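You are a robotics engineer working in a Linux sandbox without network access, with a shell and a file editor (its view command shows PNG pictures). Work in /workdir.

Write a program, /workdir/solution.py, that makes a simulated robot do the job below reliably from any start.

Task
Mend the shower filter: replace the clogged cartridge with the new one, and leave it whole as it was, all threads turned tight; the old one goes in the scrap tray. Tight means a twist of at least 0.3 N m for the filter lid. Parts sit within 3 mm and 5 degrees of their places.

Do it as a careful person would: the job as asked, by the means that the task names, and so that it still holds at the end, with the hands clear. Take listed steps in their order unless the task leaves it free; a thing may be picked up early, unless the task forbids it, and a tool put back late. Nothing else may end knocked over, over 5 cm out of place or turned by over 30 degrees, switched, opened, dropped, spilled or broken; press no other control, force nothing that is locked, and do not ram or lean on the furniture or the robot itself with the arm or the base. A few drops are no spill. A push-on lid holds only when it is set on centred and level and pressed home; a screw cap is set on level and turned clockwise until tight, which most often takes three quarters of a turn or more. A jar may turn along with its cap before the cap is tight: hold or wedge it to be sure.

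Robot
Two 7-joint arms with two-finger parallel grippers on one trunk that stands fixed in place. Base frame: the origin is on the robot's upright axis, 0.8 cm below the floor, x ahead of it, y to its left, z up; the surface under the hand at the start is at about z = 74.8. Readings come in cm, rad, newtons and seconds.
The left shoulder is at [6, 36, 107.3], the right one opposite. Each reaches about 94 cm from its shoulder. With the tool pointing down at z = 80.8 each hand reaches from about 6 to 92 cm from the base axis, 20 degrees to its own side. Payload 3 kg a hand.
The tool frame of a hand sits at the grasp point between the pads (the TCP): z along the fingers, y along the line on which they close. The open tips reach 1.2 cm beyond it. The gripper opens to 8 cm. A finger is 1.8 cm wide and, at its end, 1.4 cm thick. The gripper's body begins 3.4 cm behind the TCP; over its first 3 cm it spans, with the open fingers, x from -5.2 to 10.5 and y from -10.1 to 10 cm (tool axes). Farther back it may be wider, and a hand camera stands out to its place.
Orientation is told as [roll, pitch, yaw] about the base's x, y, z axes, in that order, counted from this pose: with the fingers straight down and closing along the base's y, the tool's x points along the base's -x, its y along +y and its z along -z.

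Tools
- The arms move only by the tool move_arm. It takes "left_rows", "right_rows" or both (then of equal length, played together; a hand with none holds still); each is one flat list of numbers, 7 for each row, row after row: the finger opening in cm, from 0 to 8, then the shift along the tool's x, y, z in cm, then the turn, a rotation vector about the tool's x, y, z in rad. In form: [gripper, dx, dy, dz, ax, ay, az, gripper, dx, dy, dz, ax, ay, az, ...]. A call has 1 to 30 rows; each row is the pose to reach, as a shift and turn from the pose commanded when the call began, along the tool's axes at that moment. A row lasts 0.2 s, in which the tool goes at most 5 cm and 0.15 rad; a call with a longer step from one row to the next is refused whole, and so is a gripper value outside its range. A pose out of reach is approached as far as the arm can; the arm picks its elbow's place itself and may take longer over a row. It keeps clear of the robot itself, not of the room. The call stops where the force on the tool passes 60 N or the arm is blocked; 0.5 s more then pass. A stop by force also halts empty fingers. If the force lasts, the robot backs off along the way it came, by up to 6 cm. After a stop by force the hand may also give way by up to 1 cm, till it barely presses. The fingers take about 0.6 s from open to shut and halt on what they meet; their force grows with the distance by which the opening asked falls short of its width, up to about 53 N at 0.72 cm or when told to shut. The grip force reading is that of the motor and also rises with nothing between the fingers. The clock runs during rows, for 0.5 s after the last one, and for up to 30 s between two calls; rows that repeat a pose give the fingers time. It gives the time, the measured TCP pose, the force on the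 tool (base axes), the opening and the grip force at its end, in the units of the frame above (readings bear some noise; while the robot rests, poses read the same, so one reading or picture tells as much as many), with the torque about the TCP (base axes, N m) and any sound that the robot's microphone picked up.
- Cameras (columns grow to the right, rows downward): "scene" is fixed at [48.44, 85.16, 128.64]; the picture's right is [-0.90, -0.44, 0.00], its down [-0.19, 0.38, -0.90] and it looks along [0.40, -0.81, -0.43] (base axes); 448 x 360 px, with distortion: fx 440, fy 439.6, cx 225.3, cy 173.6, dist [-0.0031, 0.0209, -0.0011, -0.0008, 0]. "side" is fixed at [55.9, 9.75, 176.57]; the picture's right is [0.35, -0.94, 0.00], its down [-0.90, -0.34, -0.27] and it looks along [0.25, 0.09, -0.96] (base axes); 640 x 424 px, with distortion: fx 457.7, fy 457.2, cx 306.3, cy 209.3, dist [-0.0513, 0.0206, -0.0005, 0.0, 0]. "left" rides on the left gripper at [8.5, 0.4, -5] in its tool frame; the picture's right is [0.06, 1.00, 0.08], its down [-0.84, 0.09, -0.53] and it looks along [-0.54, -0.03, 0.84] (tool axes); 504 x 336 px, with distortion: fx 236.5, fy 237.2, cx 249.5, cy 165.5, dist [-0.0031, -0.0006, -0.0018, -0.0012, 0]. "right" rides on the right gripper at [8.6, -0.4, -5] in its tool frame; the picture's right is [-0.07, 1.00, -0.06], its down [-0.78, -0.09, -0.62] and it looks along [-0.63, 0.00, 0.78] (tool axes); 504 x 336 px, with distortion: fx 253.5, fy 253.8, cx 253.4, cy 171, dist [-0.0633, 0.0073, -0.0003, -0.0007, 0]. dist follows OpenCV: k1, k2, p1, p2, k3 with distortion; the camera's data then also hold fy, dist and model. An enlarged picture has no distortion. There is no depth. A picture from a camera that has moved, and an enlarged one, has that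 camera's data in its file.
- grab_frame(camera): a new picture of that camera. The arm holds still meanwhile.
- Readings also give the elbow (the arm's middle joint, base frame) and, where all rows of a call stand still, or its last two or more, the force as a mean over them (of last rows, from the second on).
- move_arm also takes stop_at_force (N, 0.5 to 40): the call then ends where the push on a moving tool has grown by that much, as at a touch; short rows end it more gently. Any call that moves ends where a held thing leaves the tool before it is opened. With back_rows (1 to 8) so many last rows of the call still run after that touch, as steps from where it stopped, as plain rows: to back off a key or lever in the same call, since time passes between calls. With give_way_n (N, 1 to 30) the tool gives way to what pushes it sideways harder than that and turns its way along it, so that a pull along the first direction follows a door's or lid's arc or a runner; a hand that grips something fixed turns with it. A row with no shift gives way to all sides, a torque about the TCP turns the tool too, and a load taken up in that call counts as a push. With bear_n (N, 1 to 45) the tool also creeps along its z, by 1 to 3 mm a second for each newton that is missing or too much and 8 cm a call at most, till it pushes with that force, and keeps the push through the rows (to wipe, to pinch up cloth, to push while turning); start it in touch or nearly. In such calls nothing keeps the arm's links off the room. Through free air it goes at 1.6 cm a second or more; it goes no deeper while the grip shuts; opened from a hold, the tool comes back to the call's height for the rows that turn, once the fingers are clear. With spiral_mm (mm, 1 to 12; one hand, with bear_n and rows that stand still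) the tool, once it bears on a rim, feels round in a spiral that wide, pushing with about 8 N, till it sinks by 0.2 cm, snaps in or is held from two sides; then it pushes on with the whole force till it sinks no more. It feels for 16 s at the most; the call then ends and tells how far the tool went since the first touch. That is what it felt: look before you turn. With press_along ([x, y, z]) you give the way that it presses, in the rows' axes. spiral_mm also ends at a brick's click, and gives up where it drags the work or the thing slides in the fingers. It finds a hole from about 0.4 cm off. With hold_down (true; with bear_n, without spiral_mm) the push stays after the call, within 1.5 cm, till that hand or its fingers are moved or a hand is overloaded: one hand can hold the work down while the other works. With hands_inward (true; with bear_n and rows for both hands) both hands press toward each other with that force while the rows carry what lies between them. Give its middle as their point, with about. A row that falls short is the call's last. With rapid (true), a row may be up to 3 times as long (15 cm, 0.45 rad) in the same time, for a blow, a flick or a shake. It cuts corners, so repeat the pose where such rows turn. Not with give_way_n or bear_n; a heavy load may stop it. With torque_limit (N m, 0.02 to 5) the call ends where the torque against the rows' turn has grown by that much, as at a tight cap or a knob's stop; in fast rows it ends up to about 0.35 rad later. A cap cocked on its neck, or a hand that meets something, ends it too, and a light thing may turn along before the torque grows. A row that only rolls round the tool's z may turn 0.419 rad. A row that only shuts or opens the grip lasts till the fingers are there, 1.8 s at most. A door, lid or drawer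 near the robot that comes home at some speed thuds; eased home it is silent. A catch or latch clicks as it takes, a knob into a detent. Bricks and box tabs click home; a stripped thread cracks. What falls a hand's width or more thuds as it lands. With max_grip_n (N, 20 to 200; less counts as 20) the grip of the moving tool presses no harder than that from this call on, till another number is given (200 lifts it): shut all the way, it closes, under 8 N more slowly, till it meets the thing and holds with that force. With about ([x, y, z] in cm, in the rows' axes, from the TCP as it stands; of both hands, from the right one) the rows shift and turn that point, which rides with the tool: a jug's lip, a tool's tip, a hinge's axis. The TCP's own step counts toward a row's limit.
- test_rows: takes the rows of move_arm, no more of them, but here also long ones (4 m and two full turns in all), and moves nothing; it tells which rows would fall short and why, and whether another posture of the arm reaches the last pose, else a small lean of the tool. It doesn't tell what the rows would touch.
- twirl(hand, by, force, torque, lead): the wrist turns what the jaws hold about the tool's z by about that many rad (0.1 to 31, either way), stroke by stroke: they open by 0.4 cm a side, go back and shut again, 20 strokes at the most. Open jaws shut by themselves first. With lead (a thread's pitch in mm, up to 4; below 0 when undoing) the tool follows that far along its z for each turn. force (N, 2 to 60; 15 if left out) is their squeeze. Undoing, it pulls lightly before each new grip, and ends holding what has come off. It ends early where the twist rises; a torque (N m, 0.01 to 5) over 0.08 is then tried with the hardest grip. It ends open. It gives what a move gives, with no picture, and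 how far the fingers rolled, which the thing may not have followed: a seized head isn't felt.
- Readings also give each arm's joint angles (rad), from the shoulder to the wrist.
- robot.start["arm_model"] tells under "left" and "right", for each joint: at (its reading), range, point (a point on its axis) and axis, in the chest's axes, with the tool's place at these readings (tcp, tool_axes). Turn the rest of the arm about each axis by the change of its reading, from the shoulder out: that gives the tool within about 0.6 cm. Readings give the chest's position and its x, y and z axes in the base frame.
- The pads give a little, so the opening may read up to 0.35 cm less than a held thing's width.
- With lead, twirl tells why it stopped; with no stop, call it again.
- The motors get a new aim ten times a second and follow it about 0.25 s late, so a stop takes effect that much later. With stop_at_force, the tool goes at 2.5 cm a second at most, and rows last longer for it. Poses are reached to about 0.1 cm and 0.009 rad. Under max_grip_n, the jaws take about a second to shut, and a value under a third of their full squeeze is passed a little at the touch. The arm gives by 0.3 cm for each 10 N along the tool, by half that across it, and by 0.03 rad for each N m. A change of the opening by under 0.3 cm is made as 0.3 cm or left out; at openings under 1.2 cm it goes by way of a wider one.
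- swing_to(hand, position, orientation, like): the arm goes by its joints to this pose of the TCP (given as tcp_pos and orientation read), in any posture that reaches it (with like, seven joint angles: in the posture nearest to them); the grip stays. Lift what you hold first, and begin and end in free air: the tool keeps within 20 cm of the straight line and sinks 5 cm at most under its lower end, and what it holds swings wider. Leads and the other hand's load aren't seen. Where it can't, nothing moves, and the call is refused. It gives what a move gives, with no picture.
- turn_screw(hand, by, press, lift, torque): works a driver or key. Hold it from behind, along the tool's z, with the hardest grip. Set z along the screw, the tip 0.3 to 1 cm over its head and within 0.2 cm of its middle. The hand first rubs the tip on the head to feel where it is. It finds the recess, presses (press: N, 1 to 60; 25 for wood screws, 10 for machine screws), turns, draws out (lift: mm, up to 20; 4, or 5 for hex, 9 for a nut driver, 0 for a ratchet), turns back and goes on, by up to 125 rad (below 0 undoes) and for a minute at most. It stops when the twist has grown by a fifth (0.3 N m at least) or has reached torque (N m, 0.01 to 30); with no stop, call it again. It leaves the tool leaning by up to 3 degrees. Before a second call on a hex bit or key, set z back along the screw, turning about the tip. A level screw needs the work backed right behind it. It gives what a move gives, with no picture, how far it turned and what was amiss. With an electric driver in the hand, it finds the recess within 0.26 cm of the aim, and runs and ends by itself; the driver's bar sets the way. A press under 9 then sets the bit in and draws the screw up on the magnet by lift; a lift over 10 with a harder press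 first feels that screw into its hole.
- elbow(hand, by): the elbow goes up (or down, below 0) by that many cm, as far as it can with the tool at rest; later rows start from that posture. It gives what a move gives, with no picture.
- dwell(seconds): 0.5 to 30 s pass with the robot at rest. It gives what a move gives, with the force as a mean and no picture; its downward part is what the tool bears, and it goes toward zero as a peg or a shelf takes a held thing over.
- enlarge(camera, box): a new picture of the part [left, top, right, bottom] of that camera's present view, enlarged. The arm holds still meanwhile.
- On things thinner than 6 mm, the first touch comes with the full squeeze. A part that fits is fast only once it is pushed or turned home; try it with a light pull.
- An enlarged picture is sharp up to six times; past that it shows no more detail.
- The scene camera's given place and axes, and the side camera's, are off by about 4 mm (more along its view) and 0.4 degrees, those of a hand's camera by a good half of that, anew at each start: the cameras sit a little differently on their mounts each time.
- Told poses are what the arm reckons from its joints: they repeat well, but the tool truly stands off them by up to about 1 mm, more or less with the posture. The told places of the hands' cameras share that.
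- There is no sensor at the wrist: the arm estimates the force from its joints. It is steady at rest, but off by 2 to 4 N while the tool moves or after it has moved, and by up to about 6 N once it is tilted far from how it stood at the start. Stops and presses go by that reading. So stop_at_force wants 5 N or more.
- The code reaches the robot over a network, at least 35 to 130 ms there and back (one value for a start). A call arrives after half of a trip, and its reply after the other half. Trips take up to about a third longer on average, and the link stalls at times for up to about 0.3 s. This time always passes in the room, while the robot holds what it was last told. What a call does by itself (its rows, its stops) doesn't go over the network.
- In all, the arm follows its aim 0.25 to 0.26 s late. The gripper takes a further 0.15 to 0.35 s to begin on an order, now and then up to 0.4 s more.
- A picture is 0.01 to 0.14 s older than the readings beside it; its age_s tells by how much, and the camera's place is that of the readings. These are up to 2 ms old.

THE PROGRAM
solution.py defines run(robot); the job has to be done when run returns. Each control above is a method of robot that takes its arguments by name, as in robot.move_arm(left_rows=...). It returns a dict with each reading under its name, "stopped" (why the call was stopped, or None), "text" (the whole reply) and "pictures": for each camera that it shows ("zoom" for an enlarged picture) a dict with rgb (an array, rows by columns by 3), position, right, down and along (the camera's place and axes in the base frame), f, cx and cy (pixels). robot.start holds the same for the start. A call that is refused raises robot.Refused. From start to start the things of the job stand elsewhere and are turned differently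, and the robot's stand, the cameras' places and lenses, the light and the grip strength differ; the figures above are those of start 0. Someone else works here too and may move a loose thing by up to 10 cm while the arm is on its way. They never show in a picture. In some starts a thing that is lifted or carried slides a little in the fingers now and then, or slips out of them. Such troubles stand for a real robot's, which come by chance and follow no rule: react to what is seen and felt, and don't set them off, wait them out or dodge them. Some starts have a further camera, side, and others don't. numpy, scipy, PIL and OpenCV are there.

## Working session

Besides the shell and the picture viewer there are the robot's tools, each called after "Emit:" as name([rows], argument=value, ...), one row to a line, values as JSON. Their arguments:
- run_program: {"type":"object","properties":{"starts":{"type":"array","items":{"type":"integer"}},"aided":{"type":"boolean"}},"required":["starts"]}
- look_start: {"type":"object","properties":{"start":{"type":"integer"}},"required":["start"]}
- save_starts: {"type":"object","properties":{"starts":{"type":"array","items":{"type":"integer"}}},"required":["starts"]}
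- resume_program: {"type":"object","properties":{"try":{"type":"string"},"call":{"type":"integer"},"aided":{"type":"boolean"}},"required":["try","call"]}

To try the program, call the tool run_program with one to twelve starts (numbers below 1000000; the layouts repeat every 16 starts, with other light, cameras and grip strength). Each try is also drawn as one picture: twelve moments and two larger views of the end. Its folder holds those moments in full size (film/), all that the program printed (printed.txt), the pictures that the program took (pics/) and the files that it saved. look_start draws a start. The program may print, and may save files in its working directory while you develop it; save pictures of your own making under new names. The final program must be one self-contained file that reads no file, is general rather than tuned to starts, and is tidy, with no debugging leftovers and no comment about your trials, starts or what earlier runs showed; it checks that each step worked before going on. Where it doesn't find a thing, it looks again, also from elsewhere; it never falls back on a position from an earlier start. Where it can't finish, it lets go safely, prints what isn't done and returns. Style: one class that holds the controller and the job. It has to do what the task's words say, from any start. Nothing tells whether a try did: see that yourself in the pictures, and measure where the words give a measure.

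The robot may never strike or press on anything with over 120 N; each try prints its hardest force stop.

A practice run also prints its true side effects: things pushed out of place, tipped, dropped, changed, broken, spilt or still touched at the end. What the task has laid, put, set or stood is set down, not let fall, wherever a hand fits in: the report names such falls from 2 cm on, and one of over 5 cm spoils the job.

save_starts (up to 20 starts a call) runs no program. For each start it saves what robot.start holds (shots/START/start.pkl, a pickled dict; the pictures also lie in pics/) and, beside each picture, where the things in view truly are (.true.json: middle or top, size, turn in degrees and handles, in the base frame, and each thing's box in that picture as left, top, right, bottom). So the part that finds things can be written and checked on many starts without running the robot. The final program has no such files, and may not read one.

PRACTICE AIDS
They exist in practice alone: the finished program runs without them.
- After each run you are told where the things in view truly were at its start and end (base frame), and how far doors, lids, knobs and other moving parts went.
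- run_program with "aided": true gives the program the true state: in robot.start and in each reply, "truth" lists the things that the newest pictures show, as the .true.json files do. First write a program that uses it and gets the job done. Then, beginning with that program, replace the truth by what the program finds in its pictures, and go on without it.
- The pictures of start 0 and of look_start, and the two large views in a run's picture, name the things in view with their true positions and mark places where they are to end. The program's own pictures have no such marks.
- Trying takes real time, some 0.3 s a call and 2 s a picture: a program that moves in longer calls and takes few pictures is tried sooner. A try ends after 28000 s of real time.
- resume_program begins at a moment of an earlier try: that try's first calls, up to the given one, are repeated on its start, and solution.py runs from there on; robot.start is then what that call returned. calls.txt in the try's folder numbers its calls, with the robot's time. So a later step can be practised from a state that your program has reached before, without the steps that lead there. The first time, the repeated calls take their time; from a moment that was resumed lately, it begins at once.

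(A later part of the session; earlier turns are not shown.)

```bash
cd /workdir && cat src/e_handling.py
```

```text
    # ---------------------------------------------------------------- taking and setting down

    def lowest(self, tool, outline, floor=0.2, skip=None):
        """The least height of the TCP at which these points of the tool clear the table and all things."""
        discs = [(self.tray, TRAY_RADIUS, self.table + TRAY_RIM)]
        for kind, pose in self.things.items():
            radius = KINDS[kind].radius * self.size
            for height in np.linspace(0, KINDS[kind].height + pose[7], 0 if kind == skip else 5):
                point = self.along(pose, height)
                discs.append((point[:2], radius, point[2] + radius * np.hypot(*pose[3:5])))
        points = outline @ self.axes(tool).T
        ground = np.full(len(points), self.table + floor)
        for middle, radius, top in discs:
            over = np.linalg.norm(points[:, :2] + tool[:2] - middle, axis=1) < radius + 1
            ground[over] = np.maximum(ground[over], top + 0.3)
        return (ground - points[:, 2]).max()

    def crowding(self, tool, skip=None):
        """How deep the hand would stick in things at that pose."""
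        return max(self.lowest(tool, HAND_OUTLINE, skip=skip) - tool[2], 0)

    def load_outline(self):
        """Both ends of the held thing in the tool's axes."""
        shape, pose = KINDS[self.load.kind], self.load.pose
        angles = np.arange(12) * np.pi / 6
        ring = np.c_[np.cos(angles), np.sin(angles)] @ null_space([pose[3:6]]).T * shape.radius * self.size
        return np.vstack([ring + self.along(pose, height) for height in (0, shape.wall)])

    @staticmethod
    def grip_height(kind, pose):
        """Where along a thing the fingers go; the palm would meet the rim of an upturned lid."""
        return 1.1 if pose[5] < -0.5 else KINDS[kind].grip

    def best_grip(self, kind, pose, goal):
        """The handiest way to take a thing, and whether that hand gets it to the goal."""
        place = self.along(pose, self.grip_height(kind, pose))
        options = []
        for hand in SIDE:
            middle = self.mid_yaw(hand, place)
            if self.upright(pose):
                wish = self.bearing(hand, place)
                yaws, leans = self.yaws(hand, place, wish), sorted(LEANS) if kind == 'new' else LEANS
            else:  # the camera goes on the side of the thing's head, so that leaning back stands it up
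                wish = self.unwrap(hand, place, np.arctan2(-pose[4], -pose[3]))
                yaws, leans = [np.clip(wish, middle - ROLL - 0.3, middle + ROLL + 0.3)], [0.45, 0.2, 0, -0.3, -0.6]
            for yaw, lean in product(yaws, leans):
                tool = np.r_[place, yaw, 0, lean]
                if self.reaches(hand, tool):
                    serves = self.reaches(hand, np.r_[goal, place[2], self.bearing(hand, goal), 0, lean])
                    cost = (5 * self.crowding(tool, kind) + 6 * abs(lean - leans[0]) - 0.02 * SIDE[hand] * place[1]
                            + (abs(yaw - wish) / 4 + 5 * (not serves) if self.upright(pose) else 8 * abs(yaw - wish)))
                    options.append(SimpleNamespace(cost=cost, hand=hand, tool=tool, pose=pose,
                                                   serves=serves and self.upright(pose)))
        if not options:
            raise RuntimeError(f'the {NAMES[kind]} is out of reach')
        return min(options, key=lambda option: option.cost)

    def take(self, kind, goal):
        """Grips a loose thing and lifts it; gives the hand, and whether it can go on to the goal."""
        pose = self.things[kind]
        grip = self.best_grip(kind, pose, goal)
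        flipped = np.r_[self.along(pose, KINDS[kind].wall), -pose[3:6], pose[6:]]
        if kind in ('old', 'new') and pose[5] < 0.5:  # a cartridge's two ends are alike
            grip = min(grip, self.best_grip(kind, flipped, goal), key=lambda option: option.cost)
        elif kind == 'lid' and abs(pose[5]) < 0.5:  # a lid's are told apart only from low down
            self.travel(grip.hand, self.raised(grip.tool, 6))
            views = [self.look(grip.hand)]
            pose, _ = max((self.fit_resting(views, kind, way, 0.5) for way in (pose, flipped)), key=SECOND)
            grip = self.best_grip(kind, pose, goal)
        self.things[kind] = grip.pose
        self.close_on(grip.hand, kind, grip.tool, self.grip_height(kind, grip.pose))
        opening = self.grip(grip.hand, 2 * KINDS[kind].radius)
        if self.size_doubt:
            self.size, self.size_doubt = (opening + PAD_GIVE) / (2 * KINDS[kind].radius), 0
        self.bear(grip.hand, kind, self.things.pop(kind))
        self.lift()
        return grip.hand, grip.serves

    def close_on(self, hand, kind, tool, height):
        """Brings the open fingers round a thing at that height, looking at it on the way."""
        def aim():
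            return np.r_[self.along(self.things[kind], height), tool[3:]]

        above = self.raised(aim(), 6)
        self.travel(hand, above)
        self.confirm(hand, kind)
        self.move(hand, self.raised(aim(), 4.5))
        if self.feel(hand, aim(), 0.5) and self.pose(hand)[2] > aim()[2] + 0.8:
            raise RuntimeError(f'the fingers met something over the {NAMES[kind]}')
        if self.upright(self.things[kind]):
            self.confirm(hand, kind, CLOSE)
        if np.linalg.norm((aim() - self.pose(hand))[:2]) > 0.3:
            self.move(hand, np.r_[aim()[:2], self.pose(hand)[2], tool[3:]])

    def bear(self, hand, kind, pose):
        """Notes that the hand has just shut on a thing that was at that pose."""
        tool = self.pose(hand)
        self.load = SimpleNamespace(hand=hand, kind=kind, width=self.reading[hand + '_opening'], source=tool,
                                    stood=self.upright(pose), pose=None, firm=True)
        self.note_load(pose)
        self.load.pose[[1, 4]] = 0  # the jaws centre it

    def note_load(self, pose):
        tool = self.pose(self.load.hand)
        self.load.pose = np.r_[(pose[:3] - tool[:3]) @ self.axes(tool), pose[3:6] @ self.axes(tool), pose[6:]]

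    def load_pose(self):
        tool, pose = self.pose(self.load.hand), self.load.pose
        return np.r_[tool[:3] + self.axes(tool) @ pose[:3], self.axes(tool) @ pose[3:6], pose[6:]]

    def watch_load(self):
        """Looks whether the load has slid in the fingers, and notes how it sits now."""
        load = self.load
        views, pose = [self.look(load.hand)], self.load_pose()
        ahead, across, down = self.axes(self.pose(load.hand)).T
        steady, steady_score = self.fit(views, load.kind, pose, [0.1 * ahead, 0.05 * across, 0.1 * down], lift=0.1)
        slid, slid_score = self.fit(views, load.kind, pose - 0.6 * np.eye(8)[2],
                                    [0.3 * ahead, 0.05 * across, 0.8 * UP], [0.12 * across], lift=0.1)
        if load.stood and max(steady_score, slid_score) < LIKELY:
            raise RuntimeError(f'the {NAMES[load.kind]} is not to be seen in the hand')
        self.note_load(slid if slid_score > steady_score + 0.04 else steady)
        if load.firm and -load.pose[:3] @ load.pose[3:6] > KINDS[load.kind].wall * self.size + 0.4:
            raise RuntimeError(f'the {NAMES[load.kind]} has slid to the fingertips')
        return views

    def lift(self):
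        self.carry(self.pose(self.load.hand))
        return self.watch_load()

    def carry(self, goal):
        """Takes the load to just over a tool pose, no higher than the things on the way call for."""
        here = self.pose(self.load.hand)
        count = int(max(np.linalg.norm((goal - here)[:2]), np.abs(goal - here)[3:].sum() / 0.09)) + 2
        path = np.linspace(here, goal, count)
        if abs(goal[5] - here[5]) > 0.3:
            path[1:-1] = [self.within_reach(self.load.hand, tool) for tool in path[1:-1]]
        outline = np.vstack([HAND_OUTLINE, self.load_outline()])
        least = np.pad([self.lowest(tool, outline, BOARD) + CLEARANCE for tool in path], 2, 'edge')
        least = np.max([least[k:k + count] for k in range(5)], axis=0)
        path[:, 2] = np.minimum(np.maximum.accumulate(least), np.maximum.accumulate(least[::-1])[::-1])
        self.move(self.load.hand, *path, pace=1.5)

    def stances(self, spot, level):
        """The tool poses that stand the load there (or lay it, if one turn of the hand won't do)."""
        load = self.load
        lean = np.arctan2(-load.pose[3], -load.pose[5])
        least, most, slack = (-1.0, 0.55, 0.45) if load.kind == 'lid' else (-QUARTER, QUARTER, 0.15)
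        lean = np.clip(lean + QUARTER * (lean < least - slack), least, most)  # or the hand meets the table
        for yaw in self.yaws(load.hand, spot, self.pose(load.hand)[3] if load.stood else SIDE[load.hand] * QUARTER):
            tool = np.array([0, 0, 0, yaw, 0, lean])
            outline = self.load_outline() @ self.axes(tool).T
            tool[:3] = np.r_[spot - outline[:, :2].mean(0), level - outline[:, 2].min()]
            if self.reaches(load.hand, tool):
                yield tool

    def stance(self, spot, level):
        tool = min(self.stances(spot, level), key=self.crowding, default=None)
        if tool is None:
            raise RuntimeError(f'the place for the {NAMES[self.load.kind]} is out of reach')
        return tool

    def spots(self, near):
        """Places on the bare table before the board, the nearest first."""
        spots = np.array(list(product(self.bench + np.arange(-6, 3, 1.5), np.arange(-30, 31, 2))))
        return spots[np.argsort(np.linalg.norm(spots - near, axis=1))]

    def is_free(self, spot):
        angles = np.arange(12) * np.pi / 6
        ring = np.c_[np.cos(angles), np.sin(angles), 0 * angles]
        return self.lowest(np.r_[spot, 0, 0, 0, 0], np.vstack([2 * ring, 5 * ring])) < self.table + 1

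    def set_aside(self, near):
        """Sets the load down on the table, as near to that place as there is room."""
        for spot in filter(self.is_free, self.spots(near)):
            if any(self.crowding(tool) < 0.3 for tool in self.stances(spot, self.table)):
                return self.set_down(spot, self.table)
        raise RuntimeError(f'there is no room for the {NAMES[self.load.kind]}')

    def bring_over(self, spot, level):
        """Carries the load to just over that place; gives the tool pose at which it will touch down."""
        tool = self.stance(spot, level)
        self.carry(tool)
        return tool

    def set_down(self, spot, level):
        self.bring_over(spot, level)
        self.watch_load()
        tool, hand = self.bring_over(spot, level), self.load.hand
        if not self.feel(hand, self.raised(tool, -2.5)):
            raise RuntimeError(f'the {NAMES[self.load.kind]} does not touch down')
        if self.pose(hand)[2] > tool[2] + 0.6:
            self.watch_load()
            if self.pose(hand)[2] + (self.load_outline() @ self.axes(self.pose(hand))[2]).min() > level + 0.8:
                raise RuntimeError(f'something is in the way under the {NAMES[self.load.kind]}')
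        elif level == self.table:
            self.bare.append(spot)
        kind, pose = self.load.kind, self.load_pose()
        if self.load.stood and pose[5] > np.cos(0.5) and not self.upright(pose):  # from its edge it rocks flat
            self.release(kind, np.r_[spot, level, UP, pose[6:]], ROUGH)
        else:
            self.release(kind, pose)

    def release(self, kind, pose, doubt=CLOSE):
        """Lets go of what now rests at that pose, sees that it stays there, and rises."""
        hand = self.load.hand
        self.load, self.things[kind] = None, pose
        if self.upright(pose):
            self.open_jaws(hand, kind)
            self.confirm(hand, kind, doubt)
        else:
            self.open_jaws(hand)
        self.move(hand, self.raised(self.pose(hand), 6), pace=1.5)

    def open_jaws(self, hand, kind=None):
        """Opens from a grip, and works the pads loose if they cling; a thing of that kind is watched."""
        self.ease(hand)
        width, tool = self.reading[hand + '_opening'], self.pose(hand)

        def dragged():
            pose, score = self.fit([self.look(hand)], kind, self.things[kind], np.diag([0.4, 0.4, 0.1]))
            aside = (pose[:3] - self.pose(hand)[:3]) @ self.axes(tool)[:, 1]
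            return score > LIKELY and abs(aside) > (OPEN - width) / 2 - 0.25

        sink, turn, _, rock = np.diag([0, 0, -0.6, 0.15, 0, 0.14])[2:]
        wiggle = [sink, 2 * turn, -2 * turn, rock, -rock] if abs(tool[5]) < 0.4 else [turn, -turn]
        for way in (-1, 1) * 3:
            if self.set_jaws(hand, OPEN) > OPEN - 0.5 and not (kind and dragged()):
                return
            self.set_jaws(hand, min(width + 0.9, OPEN))
            self.follow(hand, tool + [*wiggle, way * turn], 0.4)
            self.set_jaws(hand, 0)
        self.set_jaws(hand, OPEN)

    def fetch(self, kind, goal):
        """Gets a thing upright into a hand that reaches the goal, by way of the table if need be."""
        for _ in range(4):
            hand, serves = self.take(kind, goal)
            if serves:
                return hand
            stood = self.load.stood
            self.set_aside((self.bench - 3, 0 if stood else 14 * SIDE[hand]))
            if not stood:
                self.take_stock()
            if kind not in self.things:
                break
        raise RuntimeError(f'the {NAMES[kind]} does not stay upright')

    def let_go(self):
        """After a setback: sets down what is still held, opens both hands and takes them clear."""
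        load, self.load = self.load, None
        if load and self.set_jaws(load.hand, 0) > 0.5:
            self.load, load.firm, load.width = load, False, self.reading[load.hand + '_opening']
            try:
                if np.linalg.norm((self.pose(load.hand) - load.source)[:2]) > 1:
                    self.watch_load()
                    self.set_aside(self.pose(load.hand)[:2])
            except RuntimeError as setback:
                print(f'While setting down: {setback}.')
            self.load, tool = None, self.pose(load.hand)
            if self.jaws[load.hand] == 0 and self.set_jaws(load.hand, 0) > 0.5:
                self.feel(load.hand, self.raised(tool, self.table + TIP + 1 - tool[2]), 0.5)
        for hand in SIDE:
            if self.jaws[hand] != OPEN:
                self.open_jaws(hand)
            try:
                self.rest(hand)
            except RuntimeError:
                self.unwind(hand)
```

```bash
cd /workdir && cat src/f_twohands.py src/g_job.py
```

```text
    # ---------------------------------------------------------------- work on the housing

    def holding_pose(self, spot, back=0.5):
        """The left hand lies flat: under the lid if there is one, else clear of a rising cartridge."""
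        height, lean = (4.95, -1.43) if self.body == 'filter' else (5.55, -1.55)
        return np.array([spot[0], spot[1] + back, self.table + height, QUARTER, 0, lean])

    def twisting_pose(self, pose, swing):
        """The right hand leans away from the left one's camera."""
        return self.backed(np.r_[self.along(pose, 9.7 + pose[7]), QUARTER + swing, 0, 0.92], 0.25)

    def is_workable(self, pose):
        """Whether both hands get at the housing at that pose."""
        above = np.r_[pose[:2], self.table + TRAVEL_HEIGHT, 0, 0, 0]
        tools = [self.holding_pose(pose, back) for back in (0.5, 4, 8)]
        tools += [self.twisting_pose(np.r_[pose[:7], 0], swing) for swing in (-SWING, 0, SWING)]
        return (self.upright(pose) and pose[2] < self.table + 0.8 and pose[0] < self.bench + 3
                and all(self.reaches(hand, above) for hand in SIDE)
                and all(self.crowding(tool, self.body) < 0.2 for tool in tools))

    def settle(self):
        """Sees that the housing stands where it can be worked on."""
        if not self.is_workable(self.things[self.body]):
            spot = self.work_spot()
            self.fetch(self.body, spot)
            self.set_down(spot, self.table)

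    def work_spot(self):
        for spot in self.spots((self.bench, 0)):
            if self.is_free(spot) and self.is_workable(np.r_[spot, self.table, UP, self.size, 0]):
                return spot
        raise RuntimeError('there is no room to work on the housing')

    def hold_housing(self):
        self.settle()
        self.travel('left', self.holding_pose(self.things[self.body], 8))
        pose = self.confirm('left', self.body)
        self.move('left', self.holding_pose(pose, 5.5))
        if self.feel('left', self.holding_pose(pose), 0.5):
            raise RuntimeError('the left hand met something before the housing')
        self.grip('left', BODY_WIDTH)
        pose[0] = self.pose('left')[0]

    def leave_housing(self):
        self.open_jaws('left', self.body)
        self.move('left', self.raised(self.holding_pose(self.things[self.body], 8), 1), pace=1.5)
        self.confirm('left', self.body)
        self.rest('left')

    def held_twisting(self, way):
        """Holds the housing and grips the lid anew for each stroke; way 1 undoes it, -1 does it up.

        Gives the pose at which each stroke is to end, and the twist that is read before it.
        """
        self.hold_housing()
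        pose, width = self.things['filter'], self.reading['left_opening']
        start = self.twisting_pose(pose, -way * SWING)
        self.travel('right', self.backed(start, 7))
        if self.feel('right', start, 0.5):
            raise RuntimeError('the right hand met something before the lid')
        for _ in range(STROKES):
            bias = self.twist()
            self.grip('right', 2 * KINDS['lid'].radius)
            if np.linalg.norm(self.reading['right_force']) > STRAIN or self.reading['left_opening'] < width - 0.3:
                raise RuntimeError('the filter sits awry between the hands')
            yield self.twisting_pose(pose, way * SWING), bias
            pose[7] = np.clip(pose[7] + way * 2 * SWING * LEAD, 0, THREAD)
            self.open_jaws('right')
            self.turn_to('right', start)
            self.move('right', self.twisting_pose(pose, -way * SWING), pace=0.4)

    def withdraw(self):
        """Takes both hands off the housing and the part that it carries."""
        self.open_jaws('right')
        self.move('right', self.backed(self.pose('right'), 8), pace=1.5)
        self.leave_housing()

    def twist(self):
        """The twist between the two hands; above zero it tightens the lid."""
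        return (self.reading['right_moment'][2] - self.reading['left_moment'][2]) / 2

    def start_thread(self, hand):
        """Gives the lid a first short turn under a light push, as far as the wrist allows."""
        tool = self.pose(hand)
        room = np.clip(tool[3] - self.mid_yaw(hand, tool) + ROLL, 0, 1.1)
        press, turn = np.diag([0, 0, -0.5, -room, 0, 0])[2:4]
        self.follow(hand, tool + [press, press + turn, turn], 0.4, 0.06)

    def tighten_lid(self):
        """Turns till the twist is well over what is asked, or the pads slip under a good one.

        Tells whether that came about with the lid down on its seat. A cocked lid is not forced.
        """
        snug, tight = 0, False
        for end, bias in self.held_twisting(-1):
            limit, turn, rise = (TIGHT, 0.03, 0) if self.things['filter'][7] < THREAD / 2 else (SNUG, 0.05, -0.3)
            self.turn_to('right', end, turn, rise, torque_limit=SNUG)
            twists = [self.twist() - bias]
            while min(twists[-2:]) < limit and self.pose('right')[3] > end[3] + 0.03 and len(twists) < 40:
                self.nudge('right', yaw=-0.02)
                twists.append(self.twist() - bias)
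            snug = snug + 1 if twists[-1] > SNUG else 0
            tight = min(twists[-2:]) >= limit or snug == 2
            if tight:
                break
        self.withdraw()
        return tight and self.things['filter'][7] < THREAD / 3

    def comes_off(self):
        """Tries the gripped lid with a light pull. A freed lid stays up, or it would catch again."""
        gap = (self.pose('right') - self.pose('left'))[2]
        self.nudge('right', rise=0.6)
        if (self.pose('right') - self.pose('left'))[2] > gap + 0.45:
            self.things['filter'][7] = THREAD + 0.5
            return True
        self.nudge('right', rise=-0.6)
        return False

    def remove_lid(self, rest):
        """Unscrews the lid and sets it aside."""
        for end, _ in self.held_twisting(1):
            self.turn_to('right', end, 0.06)
            if self.things['filter'][7] > THREAD / 2 and self.comes_off():
                self.take_off(rest)
                self.draw_away()
                return self.set_aside(self.lid_place())
        raise RuntimeError('the lid does not come off')

    def take_off(self, rest):
        """Notes that the lid or cartridge now goes with the right hand, and what rests without it."""
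        part, pose = CARRIES[self.body], self.things.pop(self.body)
        self.bear('right', part, np.r_[self.along(pose, SEAT[part] + pose[7]), pose[3:7], 0])
        self.body, self.things[rest] = rest, np.r_[pose[:7], 0]

    def draw_away(self):
        """Lifts the freed part clear of the held housing, and lets go of that."""
        self.lift()
        self.carry(self.pose('right') + [3, -7, 0, 0, 0, 0])
        self.leave_housing()

    def grip_cartridge(self):
        """Holds the housing and grips the cartridge in it; gives the TCP's height for a seated one."""
        self.hold_housing()
        pose = self.things[self.body]
        tool = np.r_[self.along(pose, RIM + pose[7]) + 1.7 * UP, QUARTER, 0, 0.6]
        self.travel('right', self.backed(tool, 5))
        self.feel('right', tool, 0.5)
        self.grip('right', 2 * KINDS['old'].radius)
        return tool[2] - pose[7] * self.size

    def work_cartridge(self, height):
        """Slides it till the TCP is that high, turning it to and fro where it binds; tells if it got there."""
        way, bias = np.sign(height - self.pose('right')[2]), self.push('right')
        for _ in range(STROKES):
            self.nudge('right', rise=0.6 * way)
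            if way * (bias - self.push('right')) > DRAG:
                self.follow('right', self.pose('right') + np.outer([0.25, -0.25, 0], np.eye(6)[3]), turn=0.06)
            if way * (bias - self.push('right')) > PUSH:
                break
            if way * (self.pose('right')[2] - height) > 0:
                return True
        return False

    def put_on(self, part):
        """Fetches the cartridge or the lid and lowers it as far as it will go; gives the hand."""
        hand = self.fetch(part, self.things[self.body][:2])
        housing = self.things[self.body]
        self.bring_over(housing[:2], self.along(housing, KINDS[self.body].height)[2])
        housing, score = self.fit(self.watch_load(), 'flank', housing, 0.4 * np.eye(3)[:2])
        if score < LIKELY:
            raise RuntimeError('the housing is not where it was')
        self.things[self.body] = housing
        seated = self.raised(self.stance(housing[:2], self.along(housing, SEAT[part])[2] + 6), -6)
        for aside in ASIDES:
            tool, above = seated + np.pad(aside, (0, 4)), self.raised(self.pose(hand), 0.9)
            self.move(hand, above, np.r_[tool[:2], above[2], tool[3:]], pace=0.4)
            self.feel(hand, self.raised(tool, -0.5), 0.4)
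            if part == 'new':
                self.feel(hand, self.raised(tool, -1), 0.3, PUSH)
            lift = max(self.pose(hand)[2] - tool[2], 0) / self.size
            if lift < min(ENTERED[part]):
                break
        if lift > max(ENTERED[part]):
            raise RuntimeError(f'the {NAMES[part]} does not go on the housing')
        del self.things[self.body]
        self.body = STATES[self.stage + 1]
        self.things[self.body] = np.r_[self.load_pose()[:2], housing[2:7], lift]
        return hand

    def press_home(self):
        """Presses on the new cartridge with shut fingertips; tells whether it is then down in its seat."""
        pose = self.things['loaded']
        hand = self.nearer_hand(pose)
        yaw = self.bearing(hand, pose)
        self.travel(hand, np.r_[self.along(pose, 15 + pose[7]), yaw, 0, 0])
        seated = np.r_[self.along(self.confirm(hand, 'loaded'), KINDS['loaded'].height) + TIP * UP, yaw, 0, 0]
        above = self.raised(seated, self.pose(hand)[2] - seated[2])
        self.set_jaws(hand, 0)
        self.move(hand, above)
        bias = self.push(hand)
        self.feel(hand, self.raised(seated, -1))
        for _ in range(STROKES):
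            proud = self.pose(hand)[2] - seated[2]
            if self.push(hand) - bias > PRESS or proud < -0.8 or self.follow(hand, [self.raised(seated, proud - 0.3)]):
                break
        self.move(hand, above, pace=1.5)
        self.set_jaws(hand, OPEN)
        return abs(proud) < 0.35

    # ---------------------------------------------------------------- the job

    def get_ready(self):
        """Feels the table's height, stands the filter before the robot and checks the cameras on it."""
        if self.bench is None:
            self.bench = self.things['filter'][0] - 14.5
            spot = self.work_spot()
            self.travel('left', np.r_[spot, TABLE + TIP + 4, 0, 0, 0])
            if not self.feel('left', np.r_[spot, TABLE + TIP - 4, 0, 0, 0]):
                self.bench = None
                raise RuntimeError('the table is not to be felt')
            self.table = self.pose('left')[2] - TIP
            for pose in filter(self.upright, self.things.values()):
                pose[2:6] = self.table + BOARD, *UP
        if self.size_doubt:
            self.home = self.things['filter'][:2]
        self.settle()
        self.calibrate()

    def open_filter(self):
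        if self.body == 'filter':
            self.remove_lid('clogged')
        elif not self.upright(self.things['lid']) or np.linalg.norm(self.things['lid'][:2] - self.lid_place()) > 5:
            self.fetch('lid', self.lid_place())
            self.set_aside(self.lid_place())

    def lid_place(self):
        return np.array([self.bench - 1.5, -20])

    def pull_old(self):
        seated = self.grip_cartridge()
        self.take_off('housing')
        if not self.work_cartridge(seated + (RIM - SEAT['old']) * self.size + CLEARANCE):
            raise RuntimeError('the old cartridge does not come out')
        self.draw_away()

    def discard_old(self):
        if self.body == 'clogged':
            self.pull_old()
        elif not self.old_is_in_tray():
            self.fetch('old', self.tray)
        if self.load:
            self.set_down(self.tray, self.table + TRAY_FLOOR)
            view = self.overlook(self.tray)
            tray = self.red_box(view)
            self.things['old'], score = self.fit_resting([view], 'old', self.things['old'], 0.4)
            if tray is None or np.linalg.norm(tray - self.tray) > 2 or score < LIKELY or not self.old_is_in_tray():
                raise RuntimeError('the old cartridge is not to be seen in the tray')

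    def old_is_in_tray(self):
        pose = self.things['old']
        middle = self.along(pose, KINDS['old'].height / 2)
        low = pose[2] < self.table + TRAY_RIM - 1.5 if self.upright(pose) else middle[2] < self.table + TRAY_RIM + 0.3
        return low and np.linalg.norm(middle[:2] - self.tray) < 2.5

    def work_new_in(self):
        seated = self.grip_cartridge()
        self.work_cartridge(seated - 0.3)
        self.things['loaded'][7] = max(self.pose('right')[2] - seated, 0) / self.size
        self.withdraw()

    def insert_new(self):
        if self.body == 'housing' or not self.upright(self.things['loaded']):
            self.settle()
        if self.body == 'housing':
            self.put_on('new')
            self.release('loaded', self.things['loaded'])
        binds = self.things['loaded'][7] > 1.2 and self.is_workable(self.things['loaded'])
        if binds or not self.press_home():
            self.work_new_in()
            if not self.press_home():
                raise RuntimeError('the new cartridge is not in its seat')

    def close_filter(self):
        if self.body == 'loaded':
            self.settle()
            self.start_thread(self.put_on('lid'))
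            self.release('filter', self.things['filter'])
        if not self.tighten_lid():
            self.remove_lid('loaded')
            raise RuntimeError('the lid did not go down on its seat')

    def put_back(self):
        if not self.upright(self.things['filter']) or np.linalg.norm(self.things['filter'][:2] - self.home) > 1:
            self.fetch('filter', self.home)
            self.set_down(self.home, self.table + BOARD)

    def attempt(self, step):
        """Does a step; after a setback it lets go, sees how things stand and goes on from there."""
        for tried in range(ATTEMPTS):
            try:
                if tried or not self.things:
                    self.let_go()
                    self.take_stock()
                step()
                return True
            except (RuntimeError, self.robot.Refused) as setback:
                print(f'Setback: {setback}.')
        return False

    def mend(self):
        steps = [(0, self.get_ready, 'getting the filter'), (0, self.open_filter, 'taking the lid off'),
                 (1, self.discard_old, 'putting the old cartridge in the tray'),
                 (2, self.insert_new, 'seating the new cartridge'),
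                 (3, self.close_filter, 'screwing the lid tight'), (4, self.put_back, 'putting the filter back')]
        undone = []
        for stage, step, words in steps:
            self.stage = stage
            if undone or not self.attempt(step):
                undone.append(words)
        try:
            self.let_go()
        except (RuntimeError, self.robot.Refused):
            undone.append('taking the hands clear')
        print(f'Not done: {", ".join(undone)}.' if undone else 'The filter is mended.')


def run(robot):
    FilterMender(robot).mend()
```

```bash
cd /workdir && cat sz6.py off.py devtail.py | head -220; ls runs | sed 's/_.*//' | sort | uniq -c | tail -8
```

```text
from off import *
np.set_printoptions(precision=2,suppress=True,linewidth=200,floatmode='fixed')
runs=[r.split('/')[-1] for r in glob.glob('runs/056*')]
for rad,ring in ((3.03,3.02),(3.06,3.02),(3.06,3.06)):
    S.LID[0][0]=(rad,0,4.0,S.BLUE,S.ANY); S.LID[1][0]=(ring,0,S.ANY,S.BELOW)
    rows={}
    for run in runs:
        for d in dataset(run):
            if d['mount'] is None or not d['fits']: continue
            k,pr,p,c=d['fits'][0]
            if k not in('lid','filter') or c not in('watch_load','confirm'): continue
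            t=d['truth'].get(NAME.get(k,'filter housing'))
            if t['tilt']>0 or t['n']!=d['n']: continue
            T=np.r_[t['centre'][:2],t['foot_top_z'][0]]
            if np.linalg.norm(p[:3]-T)>0.5: continue
            m=mender(d['size'],d['table']); v=dview(m,d)
            q,sc=m.fit([v],k,np.r_[T,0,0,1,p[6:]],np.diag([.15,.15,.1 if c=='watch_load' else .06]),lift=.1)
            y=d['tool'][3]; e=q[:3]-T
            near=np.linalg.norm(m.along(q,S.KINDS[k].grip)-d['tool'][:3])<2.5
            rows.setdefault((k,c[:5],'near' if near else 'side' if d['tool'][5]<-1 else 'far'),[]).append([e[0]*np.cos(y)+e[1]*np.sin(y),e[2],sc])
    for key in sorted(rows): E=np.array(rows[key]); print(rad,ring,key,len(E),E.mean(0),E.std(0))
"""offline helpers around final.py"""
import json,glob,pickle,numpy as np,cv2,importlib
from PIL import Image
from types import SimpleNamespace
import final as S
def load(f):
    p=json.load(open(f.replace('.png','.json'))); p['rgb']=np.array(Image.open(f).convert('RGB')); p['position']=np.array(p['position']); return p
class Fake:
    start={h+k:v for h in('left','right') for k,v in(('_tcp_pos',[60,0,100]),('_orientation',[0,0,0]))}
    def grab_frame(s,camera): return {'pictures':{camera:s.pic}}
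def mender(size=1,table=74.8):
    m=S.FilterMender(Fake()); m.size=size; m.size_doubt=0; m.table=table; return m
def view(m,f,place=None):
    m.robot.pic=p=load(f); mo=m.mounts; m.mounts={}; v=m.look('left'); m.mounts=mo
    K=np.array([[p['f'],0,p['cx']],[0,p.get('fy',p['f']),p['cy']],[0,0,1]])
    v.raw=cv2.undistort(p['rgb'],K,np.array(p.get('dist',[0]*5),float))
    if place is not None: v.place=np.float32(place)
    return v
def draw(m,v,items,k=2,crop=None):
    im=cv2.resize(v.raw,None,fx=k,fy=k,interpolation=cv2.INTER_CUBIC); X=[];Y=[]
    for (kind,p),col in zip(items,[(0,255,0),(255,0,255),(255,255,0),(0,255,255)]*3):
        x,y,tx,ty,seen=m.project(v,m.samples[kind][0],np.atleast_2d(p).astype(np.float32)); X+=list(x[0]);Y+=list(y[0])
        for a,b,c,d,e in zip(x[0],y[0],tx[0],ty[0],seen[0]):
            n=3/np.hypot(c,d)
            if e and abs(a)<5000 and abs(b)<5000: cv2.line(im,(int((a+.5)*k-c*n),int((b+.5)*k-d*n)),(int((a+.5)*k+c*n),int((b+.5)*k+d*n)),col,1)
    if crop:
        cx,cy=(min(X)+max(X))/2*k,(min(Y)+max(Y))/2*k
        im=cv2.getRectSubPix(im,(crop,crop),(float(cx),float(cy)))
    return im
def sheet(ims,cols,out='v/a.png'):
    ims=list(ims); ims+=[ims[0]*0]*(-len(ims)%cols)
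    cv2.imwrite(out,np.vstack([np.hstack(ims[i:i+cols]) for i in range(0,len(ims),cols)])[...,::-1])
NAME={'lid':'filter lid','new':'new cartridge','old':'clogged cartridge'}
def dataset(run): return pickle.load(open(glob.glob(f'/workdir/runs/{run}/data.pkl')[0],'rb'))
def dview(m,d,mount=None):
    p=dict(d['pic']); p['rgb']=cv2.imdecode(p['rgb'],1); p['position']=np.array(p['position'],float); m.robot.pic=p
    mo=m.mounts; m.mounts={}; v=m.look('left'); m.mounts=mo
    K=np.array([[p['f'],0,p['cx']],[0,p.get('fy',p['f']),p['cy']],[0,0,1]])
    v.raw=cv2.undistort(p['rgb'],K,np.array(p.get('dist',[0]*5),float))
    mount=d['mount'] if mount is None else mount
    if mount is not None and mount.ndim==2: v.matrix=np.float32(v.matrix@R.from_rotvec(m.axes(d['tool'])@mount[1]).as_matrix().T); mount=mount[0]
    if mount is not None: v.place=np.float32(p['position']+m.axes(d['tool'])@mount)
    return v
from scipy.spatial.transform import Rotation as R
def tview(m,run,d,rot=True):
    x=pickle.load(open('/workdir/mounts2.pkl','rb'))[run,d['hand']]; v=dview(m,d,x[:3]); m.size=x[6]
    if rot: v.matrix=np.float32(v.matrix@R.from_rotvec(m.axes(d['tool'])@x[3:6]).as_matrix())
    return v
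def tpose(m,d,k):
    t=d['truth'][NAME.get(k,'filter housing')]; p=np.r_[t['centre'][:2],t['foot_top_z'][0],0,0,1,m.size,0]
    if k in S.CARRIES: p[7]=(d['truth'][NAME[S.CARRIES[k]]]['foot_top_z'][0]-p[2])/m.size-S.SEAT[S.CARRIES[k]]
    return p
def at(m,d):
    """puts the offline mender at the moment of a logged picture"""
    p=dict(d['pic']); p['rgb']=cv2.imdecode(p['rgb'],1); p['position']=np.array(p['position'],float); m.robot.pic=p
    t=d['tool']; m.reading=dict(m.reading); m.reading[d['hand']+'_tcp_pos']=t[:3]; m.reading[d['hand']+'_opening']=d['jaws']
    m.reading[d['hand']+'_orientation']=R.from_euler('ZXY',t[3:]*[1,1,-1]).as_euler('xyz')
def calibrated(run,D):
    i=next(i for i,d in enumerate(D) if d['mount'] is not None); M=pickle.load(open('/workdir/mounts2.pkl','rb'))
    m=mender(D[i]['size'],D[i]['table']); seq=iter(D[i-4:i]); m.things['filter']=tpose(m,D[i-4],'filter')
    m.travel=lambda hand,goal: at(m,next(seq)); return m,M


# ======== development wrapper
import time as _time, traceback as _tb, builtins as _b, pickle as _pk, sys as _sys
_log=open('log.txt','w'); _depth=[0]; _truth={}; _n=[0]; _M=[0]; _data=[]
def L(*a): _log.write(' '*_depth[0]+' '.join(map(str,a))+'\n'); _log.flush()
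def print(*a): L('PRINT',*a); _b.print(f'[{_n[0]}]',*a)
def F(x):
    if isinstance(x,np.ndarray): return '['+' '.join('%.2f'%v for v in x.ravel()[:9])+']'
    if isinstance(x,(float,np.floating)): return '%.2f'%x
    if isinstance(x,(tuple,list)): return '('+','.join(F(v) for v in x[:4])+')'
    if isinstance(x,SimpleNamespace): return '<>'
    return str(x)[:60] if not callable(x) else x.__name__
_NAME={'lid':'filter lid','new':'new cartridge','old':'clogged cartridge'}
def TR(kind):
    t=_truth.get(_NAME.get(kind,'filter housing'))
    s='' if not t else f"truth@{t['n']} {t['centre'][:2]} foot {t['foot_top_z'][0]} tilt {t['tilt']} yaw {t['yaw']}"
    if kind in CARRIES:
        t=_truth.get(_NAME[CARRIES[kind]])
        if t: s+=f" | part@{t['n']} foot {t['foot_top_z'][0]} yaw {t['yaw']}"
    return s
class _Spy:
    def __init__(s,r): s.r=r; s.start=r.start; s.Refused=r.Refused; s.note(r.start)
    def note(s,r):
        for t in r.get('truth') or []:
            if 'centre' in t: _truth[t['name']]=dict(t,n=_n[0])
    def grab_frame(s,camera):
        r=s.r.grab_frame(camera=camera); _n[0]+=1; s.note(r); L(f'#{_n[0]} pic',camera)
        p=dict(r['pictures'][camera]); p['rgb']=cv2.imencode('.png',np.asarray(p['rgb']))[1]; m=_M[0]
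        _data.append(dict(n=_n[0],hand=camera,pic=p,truth=dict(_truth),tool=m.pose(camera),jaws=m.reading[camera+'_opening'],table=m.table,size=m.size,mount=m.mounts.get(camera),fits=[])); return r
    def swing_to(s,**k):
        r=s.r.swing_to(**k); _n[0]+=1; L(f'#{_n[0]} swing',k,r['text'][:600]); return r
    def move_arm(s,**k):
        r=s.r.move_arm(**k); _n[0]+=1; s.note(r); h='left' if 'left_rows' in k else 'right'
        extra=[l for l in r['text'].split('\n') if not l.startswith(('left_','right_','chest','t:')) and 'joints allow' not in l and 'stopped in' not in l]
        L(f"#{_n[0]} t{r['t']} {h[0]} n{len(k[h+'_rows'])//7}",r[h+'_tcp_pos'],r[h+'_orientation'],'F',r[h+'_force'],'tw %.2f'%((r['right_moment'][2]-r['left_moment'][2])/2),'o',r[h+'_opening'],(r['stopped'] or '')[:90],*[e[:120] for e in extra])
        return r
def _wrap(name,kindarg=None):
    f=getattr(FilterMender,name)
    def g(self,*a,**k):
        quiet=_sys._getframe(1).f_code.co_name=='candidates' or (name=='fit' and _sys._getframe(1).f_code.co_name=='fit_resting')
        if quiet: return f(self,*a,**k)
        if kindarg is None: L('>',name,*map(F,a))
        _depth[0]+=1
        try: r=f(self,*a,**k)
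        finally: _depth[0]-=1
        if kindarg is not None: L('=',name,a[kindarg],F(r),TR(a[kindarg])); _data[-1]['fits'].append((a[1],np.array(a[2]),r[0].copy(),_sys._getframe(1).f_code.co_name))
        elif name in('calibrate','get_ready'): L('=',name,{h:F(m*[[1],[100]]) for h,m in self.mounts.items()},'table',F(self.table),'size %.3f'%self.size,F(self.things.get('filter')),TR('filter'),_truth['new cartridge']['size'] if _truth else '')
        elif name=='take_stock': L('= stock',self.body,{k:F(p) for k,p in self.things.items()},F(self.tray),{k:(t['centre'],t['tilt']) for k,t in _truth.items()})
        elif r is not None and name in('press_home','work_cartridge','tighten_lid','red_box','find'): L('=',name,F(r))
        return r
    g.__name__=name; setattr(FilterMender,name,g)
for _m in 'get_ready open_filter discard_old insert_new close_filter put_back take_stock calibrate find red_box take set_down release let_go hold_housing leave_housing work_cartridge withdraw draw_away tighten_lid remove_lid put_on press_home pull_old lift'.split(): _wrap(_m)
_wrap('fit_resting',1); _wrap('fit',1)
_cand=FilterMender.candidates
def _c(self,views,kind,spots):
    r=sorted(_cand(self,views,kind,spots),key=lambda c:-c[0]); L('cand',len(views),kind,*['%.2f %s %d|'%(s,self.along(p,KINDS[k].height/2).round(1),np.degrees(np.arccos(p[5]))) for s,k,p in r[:3]]); return r
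FilterMender.candidates=_c
def _hook(m): pass
def run(robot):
    t=_time.time(); m=FilterMender(_Spy(robot)); _M[0]=m; _hook(m)
    try: m.mend()
    except Exception: L(_tb.format_exc()); raise
    finally: _pk.dump(_data[:200],open('data.pkl','wb')); L('real',round(_time.time()-t),'cpu',round(_time.process_time()))
      1 053
      1 054
      1 055
     12 056
      4 057
     12 058
      1 059
     12 060
```

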